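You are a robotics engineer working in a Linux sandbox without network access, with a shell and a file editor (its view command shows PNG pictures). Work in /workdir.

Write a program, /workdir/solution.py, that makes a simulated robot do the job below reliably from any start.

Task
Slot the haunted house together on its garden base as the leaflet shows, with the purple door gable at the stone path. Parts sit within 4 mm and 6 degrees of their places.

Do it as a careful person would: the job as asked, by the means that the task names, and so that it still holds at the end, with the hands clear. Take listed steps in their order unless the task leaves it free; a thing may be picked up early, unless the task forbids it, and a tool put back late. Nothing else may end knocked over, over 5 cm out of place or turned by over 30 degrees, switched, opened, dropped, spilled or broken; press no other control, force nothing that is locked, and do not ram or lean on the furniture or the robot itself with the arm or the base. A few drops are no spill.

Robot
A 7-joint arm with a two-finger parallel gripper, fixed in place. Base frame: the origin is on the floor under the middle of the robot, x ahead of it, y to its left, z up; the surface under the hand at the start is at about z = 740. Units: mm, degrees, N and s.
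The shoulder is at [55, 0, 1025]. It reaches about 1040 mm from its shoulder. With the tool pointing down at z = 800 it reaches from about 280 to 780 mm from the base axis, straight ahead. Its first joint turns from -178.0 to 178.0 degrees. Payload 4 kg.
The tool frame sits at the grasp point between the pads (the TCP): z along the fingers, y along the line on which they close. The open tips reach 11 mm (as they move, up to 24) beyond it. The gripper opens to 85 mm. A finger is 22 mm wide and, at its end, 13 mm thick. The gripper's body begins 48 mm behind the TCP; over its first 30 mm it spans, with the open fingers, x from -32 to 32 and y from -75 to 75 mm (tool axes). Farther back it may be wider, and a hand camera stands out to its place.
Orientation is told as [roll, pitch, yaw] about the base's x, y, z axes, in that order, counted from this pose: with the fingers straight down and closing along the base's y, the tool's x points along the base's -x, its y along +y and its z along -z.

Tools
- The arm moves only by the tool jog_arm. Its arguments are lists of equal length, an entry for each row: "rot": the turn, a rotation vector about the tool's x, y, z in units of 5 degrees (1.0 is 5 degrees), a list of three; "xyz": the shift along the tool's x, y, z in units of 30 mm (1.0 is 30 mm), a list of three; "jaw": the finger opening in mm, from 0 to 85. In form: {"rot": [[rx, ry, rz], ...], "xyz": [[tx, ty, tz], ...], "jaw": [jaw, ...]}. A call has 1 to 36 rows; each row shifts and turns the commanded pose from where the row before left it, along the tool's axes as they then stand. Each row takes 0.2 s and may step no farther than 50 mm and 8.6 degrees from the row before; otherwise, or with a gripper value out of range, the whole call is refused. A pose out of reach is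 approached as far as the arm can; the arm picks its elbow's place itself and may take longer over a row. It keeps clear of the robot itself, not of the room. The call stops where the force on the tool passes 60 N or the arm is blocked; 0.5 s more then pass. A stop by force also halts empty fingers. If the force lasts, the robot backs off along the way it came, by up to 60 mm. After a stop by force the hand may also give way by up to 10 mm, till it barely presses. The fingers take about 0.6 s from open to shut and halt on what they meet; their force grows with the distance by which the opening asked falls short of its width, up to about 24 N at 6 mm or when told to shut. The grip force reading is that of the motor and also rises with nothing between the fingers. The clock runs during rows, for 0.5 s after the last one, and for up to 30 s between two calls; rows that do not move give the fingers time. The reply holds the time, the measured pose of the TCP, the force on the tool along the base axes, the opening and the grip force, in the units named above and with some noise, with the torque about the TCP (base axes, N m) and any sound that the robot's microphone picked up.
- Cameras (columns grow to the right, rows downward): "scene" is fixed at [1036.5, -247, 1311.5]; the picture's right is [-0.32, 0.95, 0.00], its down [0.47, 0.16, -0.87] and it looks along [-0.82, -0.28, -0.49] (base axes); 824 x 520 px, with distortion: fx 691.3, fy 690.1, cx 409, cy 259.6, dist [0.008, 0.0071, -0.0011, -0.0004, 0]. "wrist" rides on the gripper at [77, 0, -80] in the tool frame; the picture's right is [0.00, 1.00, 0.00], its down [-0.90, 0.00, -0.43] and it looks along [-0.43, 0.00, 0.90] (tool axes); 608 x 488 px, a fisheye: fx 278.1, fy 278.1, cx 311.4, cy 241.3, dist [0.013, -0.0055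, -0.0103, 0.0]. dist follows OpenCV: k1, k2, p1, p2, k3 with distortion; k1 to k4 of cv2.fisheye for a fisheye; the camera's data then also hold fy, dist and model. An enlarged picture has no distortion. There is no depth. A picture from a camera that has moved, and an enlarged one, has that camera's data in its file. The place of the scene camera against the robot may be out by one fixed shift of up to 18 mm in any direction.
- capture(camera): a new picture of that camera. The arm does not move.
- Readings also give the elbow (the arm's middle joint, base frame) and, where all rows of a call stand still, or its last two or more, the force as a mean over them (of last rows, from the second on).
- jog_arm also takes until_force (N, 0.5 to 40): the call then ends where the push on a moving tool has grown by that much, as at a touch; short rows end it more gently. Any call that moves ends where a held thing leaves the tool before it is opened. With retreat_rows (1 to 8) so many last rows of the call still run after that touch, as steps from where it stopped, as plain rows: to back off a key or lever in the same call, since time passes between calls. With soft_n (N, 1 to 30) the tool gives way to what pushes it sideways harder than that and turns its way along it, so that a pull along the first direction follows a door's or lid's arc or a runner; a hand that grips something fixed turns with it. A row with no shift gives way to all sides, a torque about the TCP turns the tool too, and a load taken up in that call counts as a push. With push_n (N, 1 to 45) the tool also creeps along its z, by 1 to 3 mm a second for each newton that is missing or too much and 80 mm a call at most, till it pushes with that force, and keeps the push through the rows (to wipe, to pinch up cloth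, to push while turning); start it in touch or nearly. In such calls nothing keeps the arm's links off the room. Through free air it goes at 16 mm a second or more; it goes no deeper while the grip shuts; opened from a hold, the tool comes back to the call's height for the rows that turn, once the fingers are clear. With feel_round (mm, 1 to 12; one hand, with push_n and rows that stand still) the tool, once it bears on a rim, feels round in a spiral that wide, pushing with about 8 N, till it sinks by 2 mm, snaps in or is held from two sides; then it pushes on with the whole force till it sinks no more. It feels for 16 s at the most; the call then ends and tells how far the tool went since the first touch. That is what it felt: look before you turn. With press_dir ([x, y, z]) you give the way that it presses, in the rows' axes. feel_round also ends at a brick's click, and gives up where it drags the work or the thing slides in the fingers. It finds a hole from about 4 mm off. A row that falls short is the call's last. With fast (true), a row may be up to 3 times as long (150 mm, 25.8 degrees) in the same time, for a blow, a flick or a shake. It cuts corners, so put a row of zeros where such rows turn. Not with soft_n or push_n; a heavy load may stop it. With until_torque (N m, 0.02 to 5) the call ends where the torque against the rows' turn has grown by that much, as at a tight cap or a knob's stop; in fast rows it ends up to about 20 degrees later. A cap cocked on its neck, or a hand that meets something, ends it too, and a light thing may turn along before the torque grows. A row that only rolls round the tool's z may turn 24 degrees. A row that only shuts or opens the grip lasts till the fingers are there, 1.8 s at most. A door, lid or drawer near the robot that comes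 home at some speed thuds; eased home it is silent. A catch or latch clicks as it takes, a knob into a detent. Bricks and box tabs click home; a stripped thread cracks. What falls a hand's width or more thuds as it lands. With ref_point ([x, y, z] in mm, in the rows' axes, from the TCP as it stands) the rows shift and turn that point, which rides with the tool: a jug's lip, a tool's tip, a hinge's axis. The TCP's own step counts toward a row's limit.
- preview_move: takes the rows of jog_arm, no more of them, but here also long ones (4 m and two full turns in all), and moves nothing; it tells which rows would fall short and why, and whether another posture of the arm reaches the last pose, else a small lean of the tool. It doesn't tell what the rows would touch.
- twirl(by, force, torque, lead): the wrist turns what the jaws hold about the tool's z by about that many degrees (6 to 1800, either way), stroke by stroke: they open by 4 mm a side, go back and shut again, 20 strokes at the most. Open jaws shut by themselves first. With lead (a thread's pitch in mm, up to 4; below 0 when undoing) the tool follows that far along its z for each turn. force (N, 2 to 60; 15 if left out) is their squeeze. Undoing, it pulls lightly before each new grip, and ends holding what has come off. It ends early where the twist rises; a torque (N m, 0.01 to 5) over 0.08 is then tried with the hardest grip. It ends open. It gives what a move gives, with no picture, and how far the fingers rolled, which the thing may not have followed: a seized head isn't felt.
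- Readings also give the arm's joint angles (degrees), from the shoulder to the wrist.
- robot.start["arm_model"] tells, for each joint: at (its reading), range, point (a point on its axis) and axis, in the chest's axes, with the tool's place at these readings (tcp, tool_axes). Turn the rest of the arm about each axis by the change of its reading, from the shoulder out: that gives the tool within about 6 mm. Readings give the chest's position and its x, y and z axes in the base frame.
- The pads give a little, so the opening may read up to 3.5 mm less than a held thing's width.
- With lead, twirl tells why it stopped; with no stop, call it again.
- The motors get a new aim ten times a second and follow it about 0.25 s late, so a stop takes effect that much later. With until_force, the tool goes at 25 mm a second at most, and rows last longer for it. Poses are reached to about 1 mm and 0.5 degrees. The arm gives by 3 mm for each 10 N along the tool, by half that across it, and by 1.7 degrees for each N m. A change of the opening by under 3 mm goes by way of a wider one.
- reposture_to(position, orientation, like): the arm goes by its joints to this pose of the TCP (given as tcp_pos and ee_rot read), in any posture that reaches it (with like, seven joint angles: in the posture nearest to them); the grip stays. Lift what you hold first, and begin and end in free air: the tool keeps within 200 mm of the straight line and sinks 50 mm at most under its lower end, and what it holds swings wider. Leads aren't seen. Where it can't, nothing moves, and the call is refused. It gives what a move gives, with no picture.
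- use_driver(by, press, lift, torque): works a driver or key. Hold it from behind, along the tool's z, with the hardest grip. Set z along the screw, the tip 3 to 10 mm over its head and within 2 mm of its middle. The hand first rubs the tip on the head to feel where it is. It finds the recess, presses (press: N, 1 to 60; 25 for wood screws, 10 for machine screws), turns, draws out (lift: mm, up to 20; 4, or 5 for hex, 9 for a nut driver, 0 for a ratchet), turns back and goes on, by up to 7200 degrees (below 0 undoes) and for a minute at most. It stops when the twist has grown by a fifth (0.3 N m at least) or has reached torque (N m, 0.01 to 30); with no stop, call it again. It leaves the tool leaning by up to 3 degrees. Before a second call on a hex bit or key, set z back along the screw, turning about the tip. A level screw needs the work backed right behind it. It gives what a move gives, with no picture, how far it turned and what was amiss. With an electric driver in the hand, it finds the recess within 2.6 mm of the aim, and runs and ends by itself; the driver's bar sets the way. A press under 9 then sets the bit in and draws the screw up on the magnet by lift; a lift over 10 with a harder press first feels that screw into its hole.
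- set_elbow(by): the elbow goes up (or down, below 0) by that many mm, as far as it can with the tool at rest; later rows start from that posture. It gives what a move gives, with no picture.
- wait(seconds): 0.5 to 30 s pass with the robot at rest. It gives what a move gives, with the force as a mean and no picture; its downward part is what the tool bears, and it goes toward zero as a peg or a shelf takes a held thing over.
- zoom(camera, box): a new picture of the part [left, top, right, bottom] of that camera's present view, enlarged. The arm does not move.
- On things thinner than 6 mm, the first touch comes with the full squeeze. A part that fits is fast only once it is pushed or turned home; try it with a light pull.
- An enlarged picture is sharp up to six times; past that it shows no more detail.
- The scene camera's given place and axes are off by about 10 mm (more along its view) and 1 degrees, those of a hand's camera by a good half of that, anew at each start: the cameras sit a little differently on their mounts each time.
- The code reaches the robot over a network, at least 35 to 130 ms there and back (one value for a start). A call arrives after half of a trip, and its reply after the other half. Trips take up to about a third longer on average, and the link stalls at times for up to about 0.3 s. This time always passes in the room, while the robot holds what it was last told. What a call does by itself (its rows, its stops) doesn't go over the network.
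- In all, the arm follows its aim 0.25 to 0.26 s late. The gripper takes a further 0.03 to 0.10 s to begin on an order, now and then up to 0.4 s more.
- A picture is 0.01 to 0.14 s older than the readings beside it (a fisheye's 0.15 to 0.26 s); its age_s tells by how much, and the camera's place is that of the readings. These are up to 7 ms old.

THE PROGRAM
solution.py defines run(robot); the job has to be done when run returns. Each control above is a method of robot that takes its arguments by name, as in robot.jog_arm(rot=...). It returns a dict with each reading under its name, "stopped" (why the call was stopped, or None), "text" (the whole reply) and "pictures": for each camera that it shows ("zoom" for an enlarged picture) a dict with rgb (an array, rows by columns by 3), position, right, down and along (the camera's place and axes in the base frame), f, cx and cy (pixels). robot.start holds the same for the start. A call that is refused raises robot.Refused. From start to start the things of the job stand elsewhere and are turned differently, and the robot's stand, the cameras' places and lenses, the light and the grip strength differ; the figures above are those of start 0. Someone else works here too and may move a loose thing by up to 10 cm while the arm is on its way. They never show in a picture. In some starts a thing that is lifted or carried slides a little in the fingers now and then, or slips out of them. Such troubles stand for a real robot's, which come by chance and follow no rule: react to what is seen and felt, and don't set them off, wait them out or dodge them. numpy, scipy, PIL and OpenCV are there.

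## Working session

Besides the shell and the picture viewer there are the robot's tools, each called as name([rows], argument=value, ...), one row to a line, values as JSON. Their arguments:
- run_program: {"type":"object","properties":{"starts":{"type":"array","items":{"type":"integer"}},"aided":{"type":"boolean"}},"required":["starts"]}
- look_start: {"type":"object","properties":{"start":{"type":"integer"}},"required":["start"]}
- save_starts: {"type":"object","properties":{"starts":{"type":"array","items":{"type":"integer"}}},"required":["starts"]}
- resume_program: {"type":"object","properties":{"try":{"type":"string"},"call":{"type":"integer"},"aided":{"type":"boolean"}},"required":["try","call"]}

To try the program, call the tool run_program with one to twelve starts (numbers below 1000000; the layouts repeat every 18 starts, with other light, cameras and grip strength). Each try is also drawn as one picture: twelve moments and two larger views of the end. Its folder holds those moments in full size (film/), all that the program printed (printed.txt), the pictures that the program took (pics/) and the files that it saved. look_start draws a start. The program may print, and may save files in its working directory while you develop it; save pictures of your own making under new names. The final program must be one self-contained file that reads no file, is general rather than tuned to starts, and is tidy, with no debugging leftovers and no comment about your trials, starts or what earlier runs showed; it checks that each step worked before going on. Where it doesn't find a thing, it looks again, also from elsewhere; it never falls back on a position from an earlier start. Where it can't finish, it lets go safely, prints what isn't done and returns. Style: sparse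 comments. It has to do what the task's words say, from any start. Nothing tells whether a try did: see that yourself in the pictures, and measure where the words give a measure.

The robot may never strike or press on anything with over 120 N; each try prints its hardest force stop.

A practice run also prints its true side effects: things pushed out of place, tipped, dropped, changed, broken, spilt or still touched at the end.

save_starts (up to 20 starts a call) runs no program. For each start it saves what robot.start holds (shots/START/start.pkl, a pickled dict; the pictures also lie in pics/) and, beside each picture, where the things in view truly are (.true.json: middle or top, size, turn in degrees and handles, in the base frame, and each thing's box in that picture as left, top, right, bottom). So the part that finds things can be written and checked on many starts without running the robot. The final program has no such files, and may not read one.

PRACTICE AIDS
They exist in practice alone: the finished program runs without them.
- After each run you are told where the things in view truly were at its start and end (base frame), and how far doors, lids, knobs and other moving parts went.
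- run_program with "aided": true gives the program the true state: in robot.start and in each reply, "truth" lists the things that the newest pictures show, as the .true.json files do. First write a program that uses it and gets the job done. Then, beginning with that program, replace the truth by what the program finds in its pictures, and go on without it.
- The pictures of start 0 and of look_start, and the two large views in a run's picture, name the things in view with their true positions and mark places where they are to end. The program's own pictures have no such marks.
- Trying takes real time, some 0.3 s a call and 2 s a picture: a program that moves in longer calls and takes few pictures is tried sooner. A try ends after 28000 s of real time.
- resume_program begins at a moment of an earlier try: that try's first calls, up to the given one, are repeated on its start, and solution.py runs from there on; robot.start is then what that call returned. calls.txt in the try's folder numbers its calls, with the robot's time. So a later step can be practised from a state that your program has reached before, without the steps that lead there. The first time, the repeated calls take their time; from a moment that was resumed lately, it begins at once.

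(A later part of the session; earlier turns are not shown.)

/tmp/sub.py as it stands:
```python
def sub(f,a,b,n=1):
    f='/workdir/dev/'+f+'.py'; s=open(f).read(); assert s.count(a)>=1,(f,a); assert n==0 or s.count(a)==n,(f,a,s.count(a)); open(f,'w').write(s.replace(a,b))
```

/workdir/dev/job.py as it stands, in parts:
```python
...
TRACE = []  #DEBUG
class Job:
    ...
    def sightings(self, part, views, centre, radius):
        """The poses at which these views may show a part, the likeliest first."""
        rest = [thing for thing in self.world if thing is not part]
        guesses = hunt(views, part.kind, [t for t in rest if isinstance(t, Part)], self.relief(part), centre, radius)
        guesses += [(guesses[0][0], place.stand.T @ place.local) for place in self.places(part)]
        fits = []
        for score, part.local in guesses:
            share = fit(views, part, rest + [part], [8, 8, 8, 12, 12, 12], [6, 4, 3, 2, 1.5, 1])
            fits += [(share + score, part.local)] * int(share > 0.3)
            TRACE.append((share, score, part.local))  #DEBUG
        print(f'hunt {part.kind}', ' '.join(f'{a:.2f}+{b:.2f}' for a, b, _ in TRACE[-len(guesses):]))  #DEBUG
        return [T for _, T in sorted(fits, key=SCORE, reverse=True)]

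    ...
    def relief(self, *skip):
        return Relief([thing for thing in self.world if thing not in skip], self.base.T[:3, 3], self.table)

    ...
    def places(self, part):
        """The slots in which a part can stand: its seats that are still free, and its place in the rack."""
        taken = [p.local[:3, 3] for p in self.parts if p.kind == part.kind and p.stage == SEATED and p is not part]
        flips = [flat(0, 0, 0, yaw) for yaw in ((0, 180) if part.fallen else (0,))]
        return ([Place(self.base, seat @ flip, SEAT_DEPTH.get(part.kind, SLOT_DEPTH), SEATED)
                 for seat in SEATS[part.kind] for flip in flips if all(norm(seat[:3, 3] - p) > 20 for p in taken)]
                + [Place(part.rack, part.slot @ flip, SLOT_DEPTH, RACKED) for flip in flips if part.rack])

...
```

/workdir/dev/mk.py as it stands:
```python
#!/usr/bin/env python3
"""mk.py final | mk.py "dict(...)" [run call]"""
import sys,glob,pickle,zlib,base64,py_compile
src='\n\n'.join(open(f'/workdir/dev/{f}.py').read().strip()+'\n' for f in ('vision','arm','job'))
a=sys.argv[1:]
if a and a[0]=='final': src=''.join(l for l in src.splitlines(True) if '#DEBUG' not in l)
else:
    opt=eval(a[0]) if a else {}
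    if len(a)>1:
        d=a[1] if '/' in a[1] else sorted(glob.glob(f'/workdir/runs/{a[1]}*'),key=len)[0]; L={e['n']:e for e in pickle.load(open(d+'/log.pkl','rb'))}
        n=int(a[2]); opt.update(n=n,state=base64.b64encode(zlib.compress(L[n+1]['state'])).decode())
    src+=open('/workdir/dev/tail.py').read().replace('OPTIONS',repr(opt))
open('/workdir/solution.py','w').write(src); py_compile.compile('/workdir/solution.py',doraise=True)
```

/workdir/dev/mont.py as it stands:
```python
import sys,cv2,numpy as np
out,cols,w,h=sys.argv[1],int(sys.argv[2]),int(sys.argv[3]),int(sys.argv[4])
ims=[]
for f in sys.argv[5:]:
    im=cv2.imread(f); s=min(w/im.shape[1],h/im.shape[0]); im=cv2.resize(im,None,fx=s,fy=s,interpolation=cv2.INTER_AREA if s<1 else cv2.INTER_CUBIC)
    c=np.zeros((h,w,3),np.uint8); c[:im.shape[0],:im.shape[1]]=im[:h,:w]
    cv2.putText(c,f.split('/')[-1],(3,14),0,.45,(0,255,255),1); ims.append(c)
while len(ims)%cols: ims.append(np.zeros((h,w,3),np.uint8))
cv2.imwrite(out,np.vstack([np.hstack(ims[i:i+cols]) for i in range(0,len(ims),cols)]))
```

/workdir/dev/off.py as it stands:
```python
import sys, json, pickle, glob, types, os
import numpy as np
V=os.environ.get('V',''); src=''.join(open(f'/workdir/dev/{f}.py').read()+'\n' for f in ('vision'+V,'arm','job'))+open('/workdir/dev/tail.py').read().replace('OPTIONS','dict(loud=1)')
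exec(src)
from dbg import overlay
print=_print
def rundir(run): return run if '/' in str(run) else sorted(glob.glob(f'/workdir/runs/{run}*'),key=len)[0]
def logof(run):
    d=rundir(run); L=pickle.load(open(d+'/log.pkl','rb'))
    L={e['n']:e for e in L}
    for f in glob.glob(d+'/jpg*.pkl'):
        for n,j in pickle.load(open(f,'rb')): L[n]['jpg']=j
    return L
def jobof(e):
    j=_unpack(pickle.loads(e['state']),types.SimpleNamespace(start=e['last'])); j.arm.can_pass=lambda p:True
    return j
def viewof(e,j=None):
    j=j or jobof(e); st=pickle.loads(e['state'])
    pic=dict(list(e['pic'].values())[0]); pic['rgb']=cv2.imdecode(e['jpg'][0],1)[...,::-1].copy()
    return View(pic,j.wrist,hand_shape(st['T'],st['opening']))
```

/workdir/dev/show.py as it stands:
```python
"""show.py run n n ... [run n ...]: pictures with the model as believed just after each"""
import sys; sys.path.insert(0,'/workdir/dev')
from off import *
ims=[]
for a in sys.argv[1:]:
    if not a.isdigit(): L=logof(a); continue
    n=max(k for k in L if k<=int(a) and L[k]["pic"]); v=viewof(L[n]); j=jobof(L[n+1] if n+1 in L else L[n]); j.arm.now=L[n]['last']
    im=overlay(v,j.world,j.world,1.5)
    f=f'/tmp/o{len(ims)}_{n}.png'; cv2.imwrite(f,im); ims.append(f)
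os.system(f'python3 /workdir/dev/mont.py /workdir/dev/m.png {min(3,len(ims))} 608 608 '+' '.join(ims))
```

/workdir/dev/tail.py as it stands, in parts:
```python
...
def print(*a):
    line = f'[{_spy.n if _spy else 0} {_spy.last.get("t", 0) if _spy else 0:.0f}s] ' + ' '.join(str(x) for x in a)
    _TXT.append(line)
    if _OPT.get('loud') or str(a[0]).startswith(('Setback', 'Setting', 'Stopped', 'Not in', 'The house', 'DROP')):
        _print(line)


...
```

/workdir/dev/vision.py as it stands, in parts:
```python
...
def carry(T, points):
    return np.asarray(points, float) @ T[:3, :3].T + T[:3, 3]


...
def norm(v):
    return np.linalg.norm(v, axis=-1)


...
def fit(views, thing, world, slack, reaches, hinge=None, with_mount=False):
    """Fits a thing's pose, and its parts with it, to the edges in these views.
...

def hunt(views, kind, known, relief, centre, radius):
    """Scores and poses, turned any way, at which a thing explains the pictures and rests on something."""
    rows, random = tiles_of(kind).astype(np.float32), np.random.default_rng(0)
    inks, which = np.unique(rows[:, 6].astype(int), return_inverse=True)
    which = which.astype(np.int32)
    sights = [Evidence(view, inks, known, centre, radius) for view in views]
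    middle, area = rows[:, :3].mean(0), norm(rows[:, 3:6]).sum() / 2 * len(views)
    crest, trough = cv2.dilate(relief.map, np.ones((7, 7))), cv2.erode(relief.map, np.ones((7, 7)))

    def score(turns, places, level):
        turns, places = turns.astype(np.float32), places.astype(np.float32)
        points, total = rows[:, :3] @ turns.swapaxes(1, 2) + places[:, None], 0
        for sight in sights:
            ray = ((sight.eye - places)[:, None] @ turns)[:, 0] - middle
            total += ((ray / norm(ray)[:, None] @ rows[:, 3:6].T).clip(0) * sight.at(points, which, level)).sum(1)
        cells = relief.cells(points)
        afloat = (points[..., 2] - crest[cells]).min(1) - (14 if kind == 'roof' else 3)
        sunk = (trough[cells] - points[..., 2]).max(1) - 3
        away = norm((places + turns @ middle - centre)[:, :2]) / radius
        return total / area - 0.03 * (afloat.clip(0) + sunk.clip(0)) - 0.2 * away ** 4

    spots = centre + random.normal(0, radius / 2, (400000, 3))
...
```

View /workdir/dev/m.png

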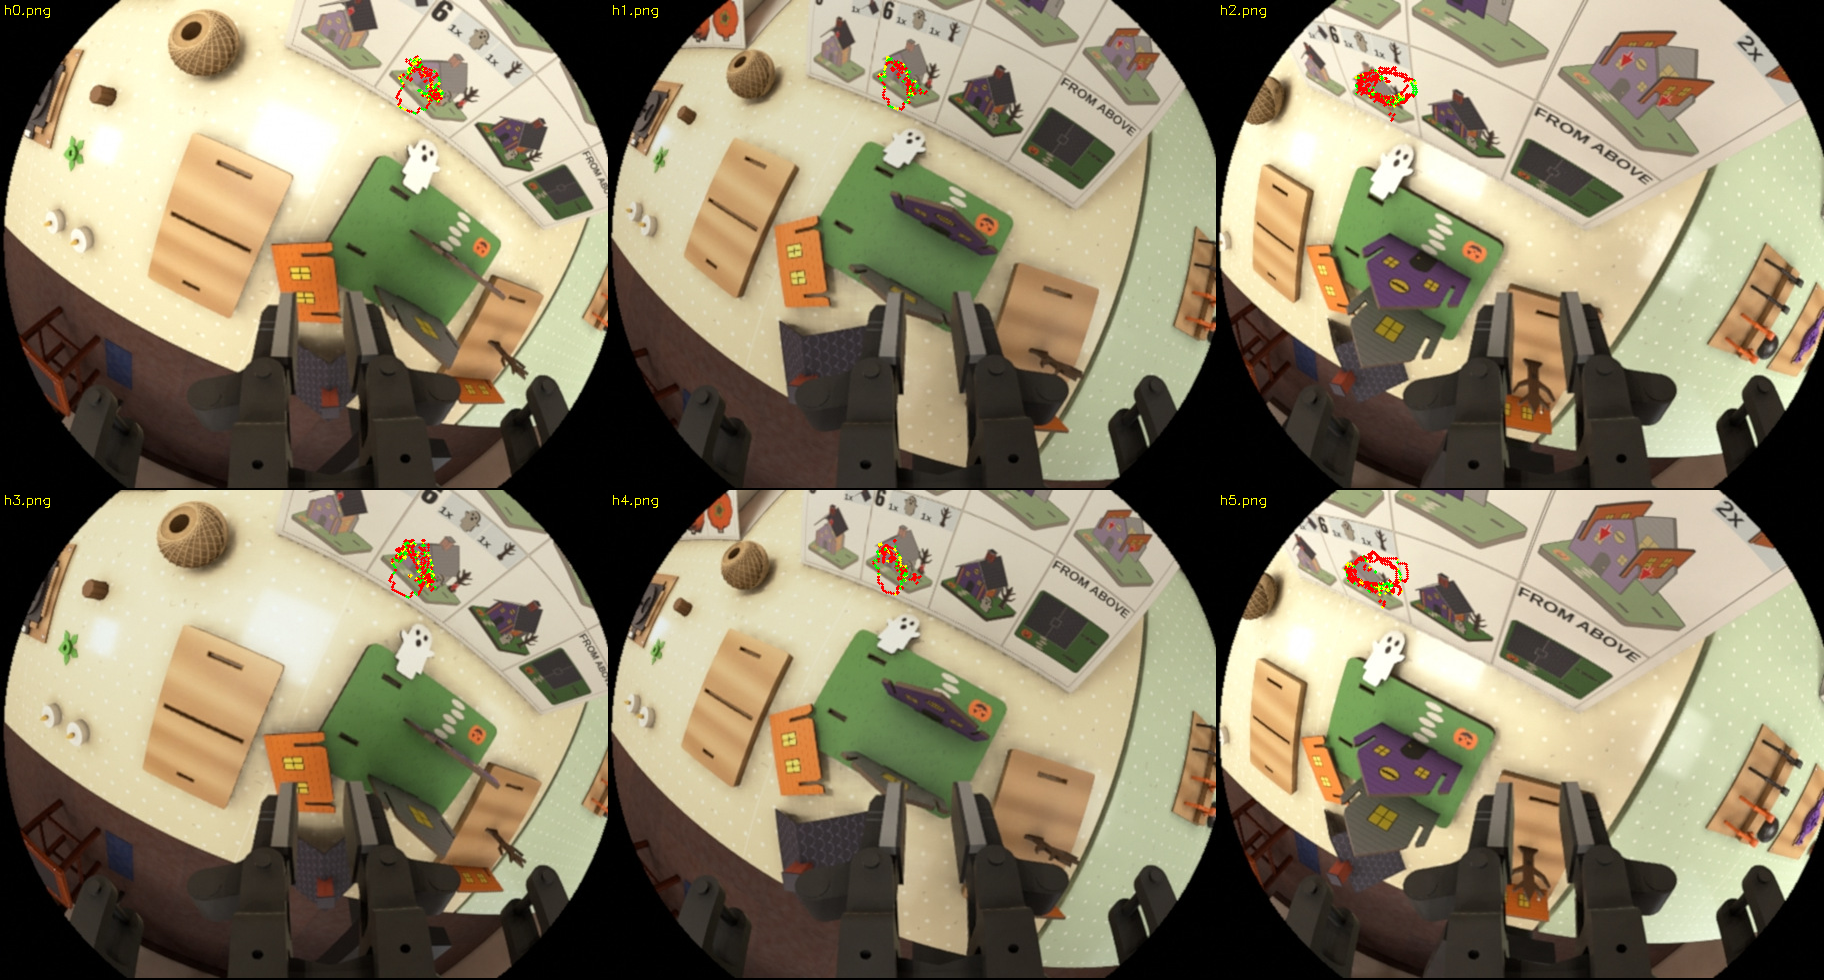

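```bash
cd /workdir; python3 - <<'E'
exec(open('/tmp/sub.py').read())
sub('vision',"def hunt(views, kind, known, relief, centre, radius):","def hunt(views, kind, known, relief, centre, radius, decoys):")
sub('vision','''explains the pictures and rests on something."""''','''explains the pictures and rests on something, away from the decoys."""''')
sub('vision',"""        away = norm((places + turns @ middle - centre)[:, :2]) / radius
        return total / area - 0.03 * (afloat.clip(0) + sunk.clip(0)) - 0.2 * away ** 4
""","""        middles = places + turns @ middle
        away, barred = norm((middles - centre)[:, :2]) / radius, sum(norm(middles - decoy) < 40 for decoy in decoys)
        return total / area - 0.03 * (afloat.clip(0) + sunk.clip(0)) - 0.2 * away ** 4 - barred
""")
sub('job',"""        guesses = hunt(views, part.kind, [t for t in rest if isinstance(t, Part)], self.relief(part), centre, radius)
        guesses += [(guesses[0][0], place.stand.T @ place.local) for place in self.places(part)]
        fits = []
        for score, part.local in guesses:
            share = fit(views, part, rest + [part], [8, 8, 8, 12, 12, 12], [6, 4, 3, 2, 1.5, 1])
            fits += [(share + score, part.local)] * int(share > 0.3)
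            TRACE.append((share, score, part.local))  #DEBUG
        print(f'hunt {part.kind}', ' '.join(f'{a:.2f}+{b:.2f}' for a, b, _ in TRACE[-len(guesses):]))  #DEBUG
        return""","""        known, fits, decoys, best = [thing for thing in rest if isinstance(thing, Part)], [], [], 0
        while best < 0.55 and len(decoys) < radius / 60:
            guesses = hunt(views, part.kind, known, self.relief(part), centre, radius, decoys)
            guesses += [(guesses[0][0], place.stand.T @ place.local) for place in self.places(part) if not decoys]
            decoys.append(carry(guesses[0][1], part.middle))
            for score, part.local in guesses:
                share = fit(views, part, rest + [part], [8, 8, 8, 12, 12, 12], [6, 4, 3, 2, 1.5, 1])
                fits += [(share + score, part.local)] * int(share > 0.3)
                best = max(best, share)
                TRACE.append((share, score, part.local))  #DEBUG
            print(f'hunt {part.kind}', ' '.join(f'{a:.2f}+{b:.2f}' for a, b, _ in TRACE[-len(guesses):]))  #DEBUG
        return""")
E
export OMP_NUM_THREADS=1; (timeout 570 python3 dev/hb.py - 1 0 _ghost > /tmp/b_2_0.txt & timeout 570 python3 dev/hb.py - 1.1 15 _ghost > /tmp/b_2_15.txt; wait); paste <(cut -d' ' -f1,2,4,6,10 /tmp/b_2_0.txt) <(cut -d' ' -f2,4,6,10 /tmp/b_2_15.txt)
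```

```text
019_start109_174_ghost 2 1.11 0.80 16.8	2 1.20 0.87 17.6
019_start111_443_ghost 2 1.55 0.87 14.1	2 1.51 0.97 14.6
019_start113_306_ghost 2 0.99 0.75 20.0	2 0.90 0.71 20.5
019_start114_290_ghost 2 1.80 1.14 16.9	2 1.64 1.07 16.4
019_start114_319_ghost 2 1.85 1.05 18.6	2 1.53 0.82 22.0
019_start115_237_ghost 2 1.17 0.73 20.3	0 -9.00 0.72 61.1
019_start115_260_ghost 2 0.97 0.65 60.2	0 -9.00 0.58 57.5
019_start115_283_ghost 2 0.98 0.62 37.3	0 -9.00 0.55 53.9
019_start115_306_ghost 0 -9.00 0.66 55.4	0 -9.00 0.56 66.1
019_start115_329_ghost 2 0.93 0.65 64.6	0 -9.00 0.59 66.2
019_start119_233_ghost 2 1.81 1.24 19.8	0 -9.00 0.51 61.9
019_start121_248_ghost 2 1.02 0.65 23.3	2 0.89 0.57 44.3
029_start216_188_ghost 2 0.69 0.54 22.6	2 0.63 0.33 14.0
029_start216_216_ghost 2 0.73 0.36 24.0	2 0.76 0.30 13.0
029_start218_178_ghost 2 0.88 0.67 23.3	2 0.92 0.71 12.3
029_start218_210_ghost 2 1.85 1.15 17.4	2 1.41 0.63 12.0
SUM - 0.0 1	- 15.0 6
```

```bash
cd /workdir; export OMP_NUM_THREADS=1; nohup nice python3 dev/hb.py - 1 0 gable > /tmp/b_2_g.txt 2>&1 &
cd /workdir; python3 dev/mk.py "dict(drops=['side','roof','ghost','tree'])"
```

```text
(no output)
```

run_program(starts=[212,230,231,232,233,234,235,236,237,238,241,243], aided=true)

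```text
start 212: the program ran to its end; ended at 847 s after 424 calls; force stops 0; side effects: none; picture: runs/030_start212/film.png
truly, at the start (base frame, mm): garden base middle [321.0, -604.0, 748.0], turned 97.0 degrees; door gable middle [536.0, -565.0, 811.0], turned 172.0 degrees; window gable middle [119.0, -618.0, 811.0], turned 179.0 degrees; bare tree middle [120.0, -543.0, 796.0], turned 179.0 degrees; ghost middle [557.0, -416.0, 778.0], turned 172.0 degrees; house side middle [546.0, -491.0, 779.0], turned 172.0 degrees; house side middle [122.0, -468.0, 779.0], turned 179.0 degrees; house roof middle [364.0, -399.0, 789.0], turned -74.0 degrees; slotted block middle [546.0, -491.0, 748.0], turned 172.0 degrees; tea light middle [735.0, -400.0, 759.0], turned 0.0 degrees
truly, at the end (base frame, mm): garden base middle [314.0, -582.0, 748.0], turned 98.0 degrees; door gable middle [337.0, -607.0, 811.0], turned 98.0 degrees; window gable middle [262.0, -617.0, 811.0], turned 98.0 degrees; bare tree middle [275.0, -518.0, 796.0], turned -82.0 degrees; ghost middle [353.0, -516.0, 778.0], turned 98.0 degrees; house side middle [294.0, -571.0, 791.0], turned 8.0 degrees; house side middle [305.0, -654.0, 791.0], turned -172.0 degrees; house roof middle [299.0, -612.0, 860.0], turned -82.0 degrees; slotted block middle [121.0, -541.0, 748.0], turned 179.0 degrees; slotted block middle [546.0, -490.0, 748.0], turned 172.0 degrees
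[95 174s] DROP side 1 0.68 [ 303. -593.  892.]
[97 176s] Setback: the side slipped
[221 414s] DROP roof 1 0.33 [ 328. -525.  895.]
[223 416s] Setback: the roof slipped
[279 524s] DROP ghost 0 0.61 [ 560. -416.  935.]
[281 526s] Setback: the ghost slipped
[349 654s] DROP tree 1 0.11 [ 156. -538.  933.]
[351 656s] Setback: the tree slipped
[424 847s] The house is together.
real 1952 cpu 245

start 230: the program ran to its end; ended at 1342 s after 528 calls; force stops 0; side effects: none; picture: runs/030_start230/film.png
truly, at the start (base frame, mm): garden base middle [321.0, -604.0, 748.0], turned 97.0 degrees; door gable middle [536.0, -565.0, 811.0], turned 172.0 degrees; window gable middle [119.0, -618.0, 811.0], turned 179.0 degrees; bare tree middle [120.0, -543.0, 796.0], turned 179.0 degrees; ghost middle [557.0, -416.0, 778.0], turned 172.0 degrees; house side middle [546.0, -491.0, 779.0], turned 172.0 degrees; house side middle [122.0, -468.0, 779.0], turned 179.0 degrees; house roof middle [364.0, -399.0, 789.0], turned -74.0 degrees; slotted block middle [120.0, -543.0, 748.0], turned 179.0 degrees; slotted block middle [546.0, -491.0, 748.0], turned 172.0 degrees; ball of twine middle [605.0, -650.0, 776.0], turned -179.0 degrees
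truly, at the end (base frame, mm): garden base middle [314.0, -581.0, 748.0], turned 98.0 degrees; door gable middle [337.0, -606.0, 811.0], turned 97.0 degrees; window gable middle [262.0, -616.0, 811.0], turned 97.0 degrees; bare tree middle [188.0, -428.0, 751.0], turned 52.0 degrees; ghost middle [353.0, -515.0, 778.0], turned -82.0 degrees; house side middle [294.0, -569.0, 791.0], turned -172.0 degrees; house side middle [305.0, -653.0, 791.0], turned -172.0 degrees; house roof middle [305.0, -407.0, 772.0], turned 98.0 degrees; slotted block middle [120.0, -522.0, 748.0], turned -175.0 degrees; slotted block middle [531.0, -494.0, 748.0], turned 173.0 degrees
[81 153s] DROP side 0 0.34 [ 540. -479.  873.]
[83 156s] Setback: the side slipped
[180 342s] DROP roof 1 0.51 [ 303. -589.  892.]
[182 344s] Setback: the roof slipped
[293 687s] DROP gave up roof
[293 687s] Setback: debug cap
[305 719s] DROP ghost 0 0.22 [ 556. -414.  856.]
[307 721s] Setback: the ghost slipped
[411 1002s] DROP tree 1 0.66 [ 253. -519.  904.]
[413 1005s] Setback: the tree slipped
[526 1337s] DROP gave up tree
[526 1337s] Setback: debug cap
[528 1342s] The house is together.
real 2809 cpu 507

start 231: the program ran to its end; ended at 1877 s after 854 calls; force stops 0; side effects: none; picture: runs/030_start231/film.png
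truly, at the start (base frame, mm): garden base middle [262.0, -656.0, 748.0], turned -168.0 degrees; door gable middle [522.0, -638.0, 811.0], turned -161.0 degrees; window gable middle [50.0, -631.0, 811.0], turned 178.0 degrees; bare tree middle [53.0, -557.0, 796.0], turned 178.0 degrees; ghost middle [473.0, -496.0, 778.0], turned -161.0 degrees; house side middle [498.0, -567.0, 779.0], turned -161.0 degrees; house side middle [56.0, -482.0, 779.0], turned 178.0 degrees; house roof middle [242.0, -446.0, 789.0], turned -19.0 degrees; slotted block middle [53.0, -557.0, 748.0], turned 178.0 degrees; short leg middle [-254.0, -681.0, 775.0], turned 0.0 degrees; short leg middle [-254.0, -727.0, 775.0], turned 0.0 degrees; long leg middle [-246.0, -773.0, 777.0], turned 0.0 degrees; leg block middle [-250.0, -750.0, 751.0], turned 180.0 degrees
truly, at the end (base frame, mm): garden base middle [258.0, -633.0, 748.0], turned -168.0 degrees; door gable middle [281.0, -608.0, 811.0], turned -168.0 degrees; window gable middle [297.0, -683.0, 811.0], turned -168.0 degrees; bare tree middle [198.0, -677.0, 796.0], turned -168.0 degrees; ghost middle [190.0, -599.0, 778.0], turned 12.0 degrees; house side middle [422.0, -564.0, 758.0], turned -47.0 degrees; house side middle [59.0, -480.0, 779.0], turned 178.0 degrees; house roof middle [242.0, -446.0, 789.0], turned -19.0 degrees; slotted block middle [55.0, -555.0, 748.0], turned 178.0 degrees; slotted block middle [459.0, -574.0, 748.0], turned -161.0 degrees; leaflet middle [256.0, -899.0, 873.0], turned 173.0 degrees
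[136 247s] Setback: the door gable would not go in
[192 328s] Setting the door gable down: the door gable would not go in
[251 457s] Setback: the arm was stopped in row 10: the held thing left the tool; the commanded pose is now the measured one
[540 1144s] DROP gave up side
[540 1144s] Setback: debug cap
[554 1166s] Setback: the ghost slid in the fingers
[586 1219s] DROP ghost 2 0.43 [ 191. -597.  782.]
[589 1223s] Setback: the arm was stopped in row 8: the held thing left the tool; the commanded pose is now the measured one
[680 1425s] DROP tree 1 0.36 [ 154. -630.  904.]
[682 1427s] Setback: the tree slipped
[782 1718s] Setback: the arm was stopped in row 17: the held thing left the tool; the commanded pose is now the measured one
[854 1877s] The house is together.
real 3425 cpu 538

start 232: the program ran to its end; ended at 887 s after 359 calls; force stops 0; side effects: none; picture: runs/030_start232/film.png
truly, at the start (base frame, mm): garden base middle [266.0, -669.0, 748.0], turned -170.0 degrees; door gable middle [459.0, -625.0, 811.0], turned 159.0 degrees; window gable middle [52.0, -687.0, 811.0], turned 180.0 degrees; bare tree middle [52.0, -612.0, 796.0], turned 180.0 degrees; ghost middle [512.0, -484.0, 778.0], turned 159.0 degrees; house side middle [485.0, -555.0, 779.0], turned 159.0 degrees; house side middle [52.0, -537.0, 779.0], turned 180.0 degrees; house roof middle [296.0, -475.0, 789.0], turned -164.0 degrees; slotted block middle [485.0, -555.0, 748.0], turned 159.0 degrees; tea light middle [685.0, -450.0, 759.0], turned 0.0 degrees; slotted block middle [52.0, -612.0, 748.0], turned 180.0 degrees
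truly, at the end (base frame, mm): garden base middle [274.0, -631.0, 748.0], turned -170.0 degrees; door gable middle [298.0, -606.0, 811.0], turned -170.0 degrees; window gable middle [311.0, -681.0, 811.0], turned -170.0 degrees; bare tree middle [213.0, -672.0, 796.0], turned 10.0 degrees; ghost middle [207.0, -594.0, 778.0], turned -169.0 degrees; house side middle [485.0, -555.0, 779.0], turned 159.0 degrees; house side middle [56.0, -496.0, 752.0], turned -180.0 degrees; house roof middle [296.0, -475.0, 789.0], turned -164.0 degrees; slotted block middle [53.0, -612.0, 748.0], turned 180.0 degrees; slotted block middle [485.0, -555.0, 748.0], turned 159.0 degrees
[99 196s] DROP side 0 0.66 [  51. -544.  891.]
[101 198s] Setback: the side slipped
[215 585s] DROP gave up side
[215 585s] Setback: debug cap
[228 610s] DROP ghost 1 0.29 [ 369. -536.  903.]
[230 612s] Setback: the ghost slipped
[281 724s] DROP tree 1 0.47 [ 188. -644.  904.]
[283 726s] Setback: the tree slipped
[359 887s] The house is together.
real 2085 cpu 298

start 233: the program ran to its end; ended at 866 s after 401 calls; force stops 0; side effects: none; picture: runs/030_start233/film.png
truly, at the start (base frame, mm): garden base middle [204.0, -652.0, 748.0], turned 174.0 degrees; door gable middle [408.0, -631.0, 811.0], turned 161.0 degrees; window gable middle [19.0, -675.0, 811.0], turned -176.0 degrees; bare tree middle [14.0, -600.0, 796.0], turned -176.0 degrees; ghost middle [457.0, -490.0, 778.0], turned 161.0 degrees; house side middle [432.0, -560.0, 779.0], turned 161.0 degrees; house side middle [8.0, -525.0, 779.0], turned -176.0 degrees; house roof middle [243.0, -455.0, 789.0], turned -157.0 degrees; slotted block middle [432.0, -560.0, 748.0], turned 161.0 degrees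; tea light middle [635.0, -450.0, 759.0], turned 0.0 degrees; tea light middle [705.0, -450.0, 759.0], turned 0.0 degrees
truly, at the end (base frame, mm): garden base middle [208.0, -654.0, 748.0], turned 177.0 degrees; door gable middle [237.0, -636.0, 811.0], turned 177.0 degrees; window gable middle [233.0, -712.0, 811.0], turned 177.0 degrees; bare tree middle [138.0, -680.0, 796.0], turned -3.0 degrees; ghost middle [151.0, -603.0, 778.0], turned 177.0 degrees; house side middle [193.0, -671.0, 791.0], turned -93.0 degrees; house side middle [277.0, -676.0, 791.0], turned -93.0 degrees; house roof middle [235.0, -673.0, 860.0], turned -3.0 degrees; slotted block middle [14.0, -598.0, 748.0], turned -176.0 degrees; slotted block middle [432.0, -561.0, 748.0], turned 161.0 degrees; leaflet middle [243.0, -910.0, 873.0], turned -166.0 degrees
[82 153s] DROP side 1 0.82 [ 185. -671.  891.]
[84 156s] Setback: the side slipped
[197 387s] DROP roof 0 0.58 [ 245. -452.  892.]
[199 389s] Setback: the roof slipped
[254 500s] DROP ghost 1 0.35 [ 285. -555.  932.]
[256 502s] Setback: the ghost slipped
[328 667s] DROP tree 1 0.43 [ 119. -639.  934.]
[330 670s] Setback: the tree slipped
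[401 866s] The house is together.
real 1991 cpu 247

start 234: the program ran to its end; ended at 1171 s after 540 calls; force stops 0; side effects: none; picture: runs/030_start234/film.png
truly, at the start (base frame, mm): garden base middle [325.0, -487.0, 748.0], turned 175.0 degrees; door gable middle [584.0, -518.0, 811.0], turned -150.0 degrees; window gable middle [102.0, -631.0, 811.0], turned 170.0 degrees; bare tree middle [115.0, -558.0, 796.0], turned 170.0 degrees; ghost middle [509.0, -389.0, 778.0], turned -150.0 degrees; house side middle [547.0, -454.0, 779.0], turned -150.0 degrees; house side middle [128.0, -484.0, 779.0], turned 170.0 degrees; house roof middle [334.0, -332.0, 789.0], turned 178.0 degrees; short leg middle [-204.0, -581.0, 775.0], turned 0.0 degrees; short leg middle [-204.0, -627.0, 775.0], turned 0.0 degrees; long leg middle [-196.0, -673.0, 777.0], turned 0.0 degrees; leg block middle [-200.0, -650.0, 751.0], turned 180.0 degrees; slotted block middle [115.0, -558.0, 748.0], turned 170.0 degrees; long leg middle [-196.0, -719.0, 777.0], turned 0.0 degrees
truly, at the end (base frame, mm): garden base middle [325.0, -486.0, 748.0], turned 176.0 degrees; door gable middle [355.0, -468.0, 811.0], turned 176.0 degrees; window gable middle [349.0, -544.0, 811.0], turned 176.0 degrees; bare tree middle [255.0, -511.0, 796.0], turned -5.0 degrees; ghost middle [509.0, -384.0, 778.0], turned -148.0 degrees; house side middle [394.0, -510.0, 791.0], turned 86.0 degrees; house side middle [310.0, -503.0, 791.0], turned 86.0 degrees; house roof middle [208.0, -419.0, 774.0], turned 77.0 degrees; slotted block middle [119.0, -554.0, 748.0], turned 170.0 degrees; slotted block middle [549.0, -447.0, 748.0], turned -148.0 degrees
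[95 159s] Setback: the door gable would not go in
[151 238s] Setting the door gable down: the door gable would not go in
[222 370s] DROP side 0 0.66 [ 125. -479.  891.]
[224 372s] Setback: the side slipped
[338 605s] DROP roof 1 0.66 [ 352. -511.  891.]
[340 608s] Setback: the roof slipped
[476 1024s] DROP gave up roof
[476 1024s] Setback: debug cap
[476 1024s] DROP gave up ghost
[476 1024s] Setback: there is no room for the hand at the ghost
[490 1048s] DROP tree 1 0.86 [ 252. -509.  902.]
[492 1050s] Setback: the tree slipped
[540 1170s] The house is together.
real 2763 cpu 484

start 235: the program ran to its end; ended at 800 s after 383 calls; force stops 0; side effects: none; picture: runs/030_start235/film.png
truly, at the start (base frame, mm): garden base middle [378.0, -553.0, 748.0], turned 79.0 degrees; door gable middle [588.0, -523.0, 811.0], turned -179.0 degrees; window gable middle [164.0, -615.0, 811.0], turned 164.0 degrees; bare tree middle [185.0, -542.0, 796.0], turned 164.0 degrees; ghost middle [584.0, -373.0, 778.0], turned -179.0 degrees; house side middle [586.0, -448.0, 779.0], turned -179.0 degrees; house side middle [205.0, -470.0, 779.0], turned 164.0 degrees; house roof middle [289.0, -323.0, 789.0], turned -9.0 degrees; slotted block middle [586.0, -448.0, 748.0], turned -179.0 degrees; slotted block middle [185.0, -542.0, 748.0], turned 164.0 degrees
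truly, at the end (base frame, mm): garden base middle [378.0, -553.0, 748.0], turned 80.0 degrees; door gable middle [393.0, -585.0, 811.0], turned 80.0 degrees; window gable middle [318.0, -571.0, 811.0], turned 79.0 degrees; bare tree middle [361.0, -481.0, 796.0], turned -100.0 degrees; ghost middle [436.0, -503.0, 778.0], turned 80.0 degrees; house side middle [363.0, -536.0, 791.0], turned 170.0 degrees; house side middle [348.0, -619.0, 791.0], turned 170.0 degrees; house roof middle [357.0, -578.0, 860.0], turned -100.0 degrees; slotted block middle [185.0, -542.0, 748.0], turned 164.0 degrees; slotted block middle [587.0, -449.0, 748.0], turned -179.0 degrees
[79 148s] DROP side 1 0.17 [ 497. -476.  893.]
[81 150s] Setback: the side slipped
[193 386s] DROP roof 1 0.18 [ 309. -409.  891.]
[195 388s] Setback: the roof slipped
[252 494s] DROP ghost 1 0.41 [ 500. -446.  936.]
[254 496s] Setback: the ghost slipped
[339 714s] DROP tree 1 0.26 [ 242. -524.  935.]
[341 716s] Setback: the tree slipped
[383 800s] The house is together.
real 2051 cpu 277

start 236: the program ran to its end; ended at 962 s after 414 calls; force stops 0; side effects: none; picture: runs/030_start236/film.png
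truly, at the start (base frame, mm): garden base middle [276.0, -571.0, 748.0], turned 5.0 degrees; door gable middle [480.0, -515.0, 811.0], turned 166.0 degrees; window gable middle [64.0, -661.0, 811.0], turned -176.0 degrees; bare tree middle [59.0, -587.0, 796.0], turned -176.0 degrees; ghost middle [515.0, -369.0, 778.0], turned 166.0 degrees; house side middle [498.0, -442.0, 779.0], turned 166.0 degrees; house side middle [53.0, -512.0, 779.0], turned -176.0 degrees; house roof middle [220.0, -356.0, 789.0], turned 117.0 degrees; slotted block middle [59.0, -587.0, 748.0], turned -176.0 degrees; short leg middle [-254.0, -581.0, 775.0], turned 0.0 degrees; short leg middle [-254.0, -627.0, 775.0], turned 0.0 degrees; long leg middle [-246.0, -673.0, 777.0], turned 0.0 degrees
truly, at the end (base frame, mm): garden base middle [275.0, -572.0, 748.0], turned 5.0 degrees; door gable middle [249.0, -595.0, 811.0], turned 5.0 degrees; window gable middle [242.0, -519.0, 811.0], turned 5.0 degrees; bare tree middle [340.0, -536.0, 796.0], turned 5.0 degrees; ghost middle [339.0, -614.0, 778.0], turned 5.0 degrees; house side middle [204.0, -561.0, 791.0], turned 95.0 degrees; house side middle [287.0, -553.0, 791.0], turned -85.0 degrees; house roof middle [206.0, -355.0, 772.0], turned -172.0 degrees; slotted block middle [59.0, -587.0, 748.0], turned -175.0 degrees; slotted block middle [498.0, -443.0, 748.0], turned 166.0 degrees; leaflet middle [250.0, -833.0, 873.0], turned -179.0 degrees
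[86 172s] DROP side 2 0.22 [ 204. -569.  848.]
[88 174s] Setback: the side slipped
[147 293s] DROP roof 1 0.58 [ 249. -522.  892.]
[149 296s] Setback: the roof slipped
[286 716s] DROP gave up roof
[286 716s] Setback: debug cap
[300 744s] DROP ghost 1 0.8 [ 350. -595.  902.]
[302 747s] Setback: the ghost slipped
[357 858s] DROP tree 1 0.57 [ 251. -553.  903.]
[359 860s] Setback: the tree slipped
[414 962s] The house is together.
real 2348 cpu 364

start 237: the program ran to its end; ended at 872 s after 392 calls; force stops 0; side effects: none; picture: runs/030_start237/film.png
truly, at the start (base frame, mm): garden base middle [368.0, -567.0, 748.0], turned -178.0 degrees; door gable middle [568.0, -529.0, 811.0], turned -179.0 degrees; window gable middle [156.0, -523.0, 811.0], turned 179.0 degrees; bare tree middle [157.0, -448.0, 796.0], turned 179.0 degrees; ghost middle [565.0, -379.0, 778.0], turned -179.0 degrees; house side middle [566.0, -454.0, 779.0], turned -179.0 degrees; house side middle [158.0, -373.0, 779.0], turned 179.0 degrees; house roof middle [404.0, -391.0, 789.0], turned -26.0 degrees; slotted block middle [157.0, -448.0, 748.0], turned 179.0 degrees; slotted block middle [566.0, -454.0, 748.0], turned -179.0 degrees
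truly, at the end (base frame, mm): garden base middle [366.0, -566.0, 748.0], turned -177.0 degrees; door gable middle [393.0, -544.0, 811.0], turned -177.0 degrees; window gable middle [397.0, -620.0, 811.0], turned -177.0 degrees; bare tree middle [300.0, -599.0, 796.0], turned -177.0 degrees; ghost middle [303.0, -521.0, 778.0], turned -177.0 degrees; house side middle [353.0, -584.0, 791.0], turned 93.0 degrees; house side middle [437.0, -580.0, 791.0], turned 93.0 degrees; house roof middle [395.0, -583.0, 860.0], turned 3.0 degrees; slotted block middle [156.0, -446.0, 748.0], turned 180.0 degrees; slotted block middle [566.0, -454.0, 748.0], turned -179.0 degrees; leaflet middle [338.0, -833.0, 873.0], turned 167.0 degrees
[80 145s] DROP side 2 0.38 [ 353. -583.  847.]
[82 147s] Setback: the side slipped
[112 211s] Setback: the side slid in the fingers
[154 281s] DROP roof 1 0.49 [ 392. -557.  891.]
[156 283s] Setback: the roof slipped
[211 391s] DROP ghost 1 0.56 [ 354. -499.  936.]
[213 393s] Setback: the ghost slipped
[317 668s] DROP tree 0 0.58 [ 157. -452.  933.]
[319 670s] Setback: the tree slipped
[392 872s] The house is together.
real 2243 cpu 331

start 238: the program ran to its end; ended at 861 s after 384 calls; force stops 0; side effects: none; picture: runs/030_start238/film.png
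truly, at the start (base frame, mm): garden base middle [219.0, -609.0, 748.0], turned -172.0 degrees; door gable middle [441.0, -598.0, 811.0], turned -172.0 degrees; window gable middle [14.0, -714.0, 811.0], turned 177.0 degrees; bare tree middle [18.0, -639.0, 796.0], turned 177.0 degrees; ghost middle [421.0, -449.0, 778.0], turned -172.0 degrees; house side middle [431.0, -523.0, 779.0], turned -172.0 degrees; house side middle [22.0, -565.0, 779.0], turned 177.0 degrees; house roof middle [237.0, -435.0, 789.0], turned 18.0 degrees; slotted block middle [18.0, -639.0, 748.0], turned 177.0 degrees; slotted block middle [431.0, -523.0, 748.0], turned -172.0 degrees
truly, at the end (base frame, mm): garden base middle [218.0, -609.0, 748.0], turned -172.0 degrees; door gable middle [243.0, -586.0, 811.0], turned -172.0 degrees; window gable middle [253.0, -661.0, 811.0], turned -172.0 degrees; bare tree middle [155.0, -648.0, 796.0], turned 8.0 degrees; ghost middle [421.0, -449.0, 778.0], turned -172.0 degrees; house side middle [207.0, -629.0, 791.0], turned 97.0 degrees; house side middle [290.0, -618.0, 791.0], turned -83.0 degrees; house roof middle [142.0, -471.0, 772.0], turned 21.0 degrees; slotted block middle [18.0, -634.0, 748.0], turned 177.0 degrees; slotted block middle [431.0, -523.0, 748.0], turned -172.0 degrees
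[91 168s] DROP side 1 0.53 [ 261. -597.  893.]
[93 170s] Setback: the side slipped
[200 364s] DROP roof 1 0.67 [ 255. -612.  892.]
[202 366s] Setback: the roof slipped
[320 725s] DROP gave up roof
[320 725s] Setback: debug cap
[320 725s] DROP gave up ghost
[320 725s] Setback: there is no room for the hand at the ghost
[332 759s] DROP tree 1 0.61 [ 153. -649.  904.]
[334 761s] Setback: the tree slipped
[384 861s] The house is together.
real 2256 cpu 323

start 241: the program ran to its end; ended at 134 s after 80 calls; force stops 0; side effects: none; picture: runs/030_start241/film.png
truly, at the start (base frame, mm): garden base middle [315.0, -518.0, 748.0], turned -5.0 degrees; door gable middle [541.0, -521.0, 811.0], turned 178.0 degrees; window gable middle [124.0, -526.0, 811.0], turned -174.0 degrees; bare tree middle [116.0, -451.0, 796.0], turned -174.0 degrees; ghost middle [546.0, -371.0, 778.0], turned 178.0 degrees; house side middle [543.0, -446.0, 779.0], turned 178.0 degrees; house side middle [107.0, -377.0, 779.0], turned -174.0 degrees; house roof middle [343.0, -332.0, 789.0], turned -154.0 degrees; slotted block middle [116.0, -451.0, 748.0], turned -174.0 degrees; short leg middle [-204.0, -581.0, 775.0], turned 0.0 degrees; short leg middle [-204.0, -627.0, 775.0], turned 0.0 degrees; long leg middle [-196.0, -673.0, 777.0], turned 0.0 degrees; leg block middle [-200.0, -650.0, 751.0], turned 180.0 degrees; long leg middle [-196.0, -719.0, 777.0], turned 0.0 degrees
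truly, at the end (base frame, mm): garden base middle [315.0, -518.0, 748.0], turned -5.0 degrees; door gable middle [541.0, -521.0, 811.0], turned 178.0 degrees; window gable middle [124.0, -526.0, 811.0], turned -174.0 degrees; bare tree middle [116.0, -451.0, 796.0], turned -174.0 degrees; ghost middle [546.0, -371.0, 778.0], turned 178.0 degrees; house side middle [543.0, -446.0, 779.0], turned 178.0 degrees; house side middle [107.0, -377.0, 779.0], turned -174.0 degrees; house roof middle [343.0, -332.0, 789.0], turned -154.0 degrees; slotted block middle [116.0, -451.0, 748.0], turned -174.0 degrees; slotted block middle [543.0, -446.0, 748.0], turned 178.0 degrees; leaflet middle [334.0, -748.0, 873.0], turned 175.0 degrees
[78 125s] Stopped: the garden base was not found
[80 134s] Not in place: window gable, door gable, side, side, roof, ghost, tree
real 297 cpu 16

start 243: the program ran to its end; ended at 1104 s after 492 calls; force stops 0; side effects: none; picture: runs/030_start243/film.png
truly, at the start (base frame, mm): garden base middle [574.0, -363.0, 748.0], turned -133.0 degrees; door gable middle [718.0, -223.0, 811.0], turned -154.0 degrees; window gable middle [466.0, -530.0, 811.0], turned -136.0 degrees; bare tree middle [414.0, -476.0, 796.0], turned -136.0 degrees; ghost middle [651.0, -89.0, 778.0], turned -154.0 degrees; house side middle [685.0, -156.0, 779.0], turned -154.0 degrees; house side middle [361.0, -422.0, 779.0], turned -136.0 degrees; house roof middle [441.0, -245.0, 789.0], turned -67.0 degrees; slotted block middle [685.0, -156.0, 748.0], turned -154.0 degrees; slotted block middle [414.0, -476.0, 748.0], turned -136.0 degrees
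truly, at the end (base frame, mm): garden base middle [576.0, -371.0, 748.0], turned -130.0 degrees; door gable middle [579.0, -336.0, 811.0], turned -130.0 degrees; window gable middle [637.0, -385.0, 811.0], turned -130.0 degrees; bare tree middle [554.0, -442.0, 796.0], turned 49.0 degrees; ghost middle [500.0, -385.0, 778.0], turned -130.0 degrees; house side middle [581.0, -393.0, 791.0], turned 140.0 degrees; house side middle [635.0, -329.0, 791.0], turned -40.0 degrees; house roof middle [520.0, -248.0, 772.0], turned 21.0 degrees; slotted block middle [415.0, -475.0, 748.0], turned -136.0 degrees; slotted block middle [685.0, -157.0, 748.0], turned -154.0 degrees
[77 141s] Setback: the side slid in the fingers
[103 182s] DROP side 0 0.29 [ 690. -155.  871.]
[105 184s] Setback: the side slipped
[192 349s] DROP roof 1 0.37 [ 519. -299.  892.]
[194 352s] Setback: the roof slipped
[304 662s] DROP gave up roof
[304 662s] Setback: debug cap
[318 700s] DROP ghost 1 0.78 [ 496. -379.  901.]
[320 702s] Setback: the ghost slipped
[418 927s] DROP tree 1 0.14 [ 506. -455.  901.]
[420 929s] Setback: the tree slipped
[492 1104s] The house is together.
real 2495 cpu 386
```

```bash
cd /workdir; cp dev/final_v2.py solution.py; tail -1 /tmp/b_2_g.txt; awk '$2!=2' /tmp/b_2_g.txt; cat runs/030_start241/dbg.txt; OMP_NUM_THREADS=1 python3 dev/show.py 030_start241 3 6 9 12 15 2
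```

```text
SUM - 1.0 0.0 [  0   0 113]
SUM - 1.0 0.0 [  0   0 113]
[15 20s] calib 0.64 [ 323.06 -509.41  753.42    0.      0.     -5.2 ] [-3.04  7.49  3.49  0.01  0.74 -0.31] [-0.9   0.14  0.36] [0.11 0.   0.01]
[36 53s] calib 0.62 [ 319.92 -511.85  754.7     0.      0.     -5.29] [ 0.86  7.38  2.44  0.1   0.69 -0.21] [-1.09  0.11 -0.45] [ 0.11  0.01 -0.01]
[57 89s] calib 0.63 [ 321.42 -510.22  754.81    0.      0.     -5.25] [-1.6   7.91  2.45  0.06  0.79 -0.23] [-1.05  0.38 -0.25] [ 0.11  0.   -0.05]
[78 125s] calib 0.63 [ 322.29 -509.73  754.65    0.      0.     -5.19] [-2.52  8.06  2.65  0.06  0.78 -0.29] [-1.02  0.1   0.07] [ 0.11  0.   -0.01]
[78 125s] Stopped: the garden base was not found
[80 134s] Not in place: window gable, door gable, side, side, roof, ghost, tree
```

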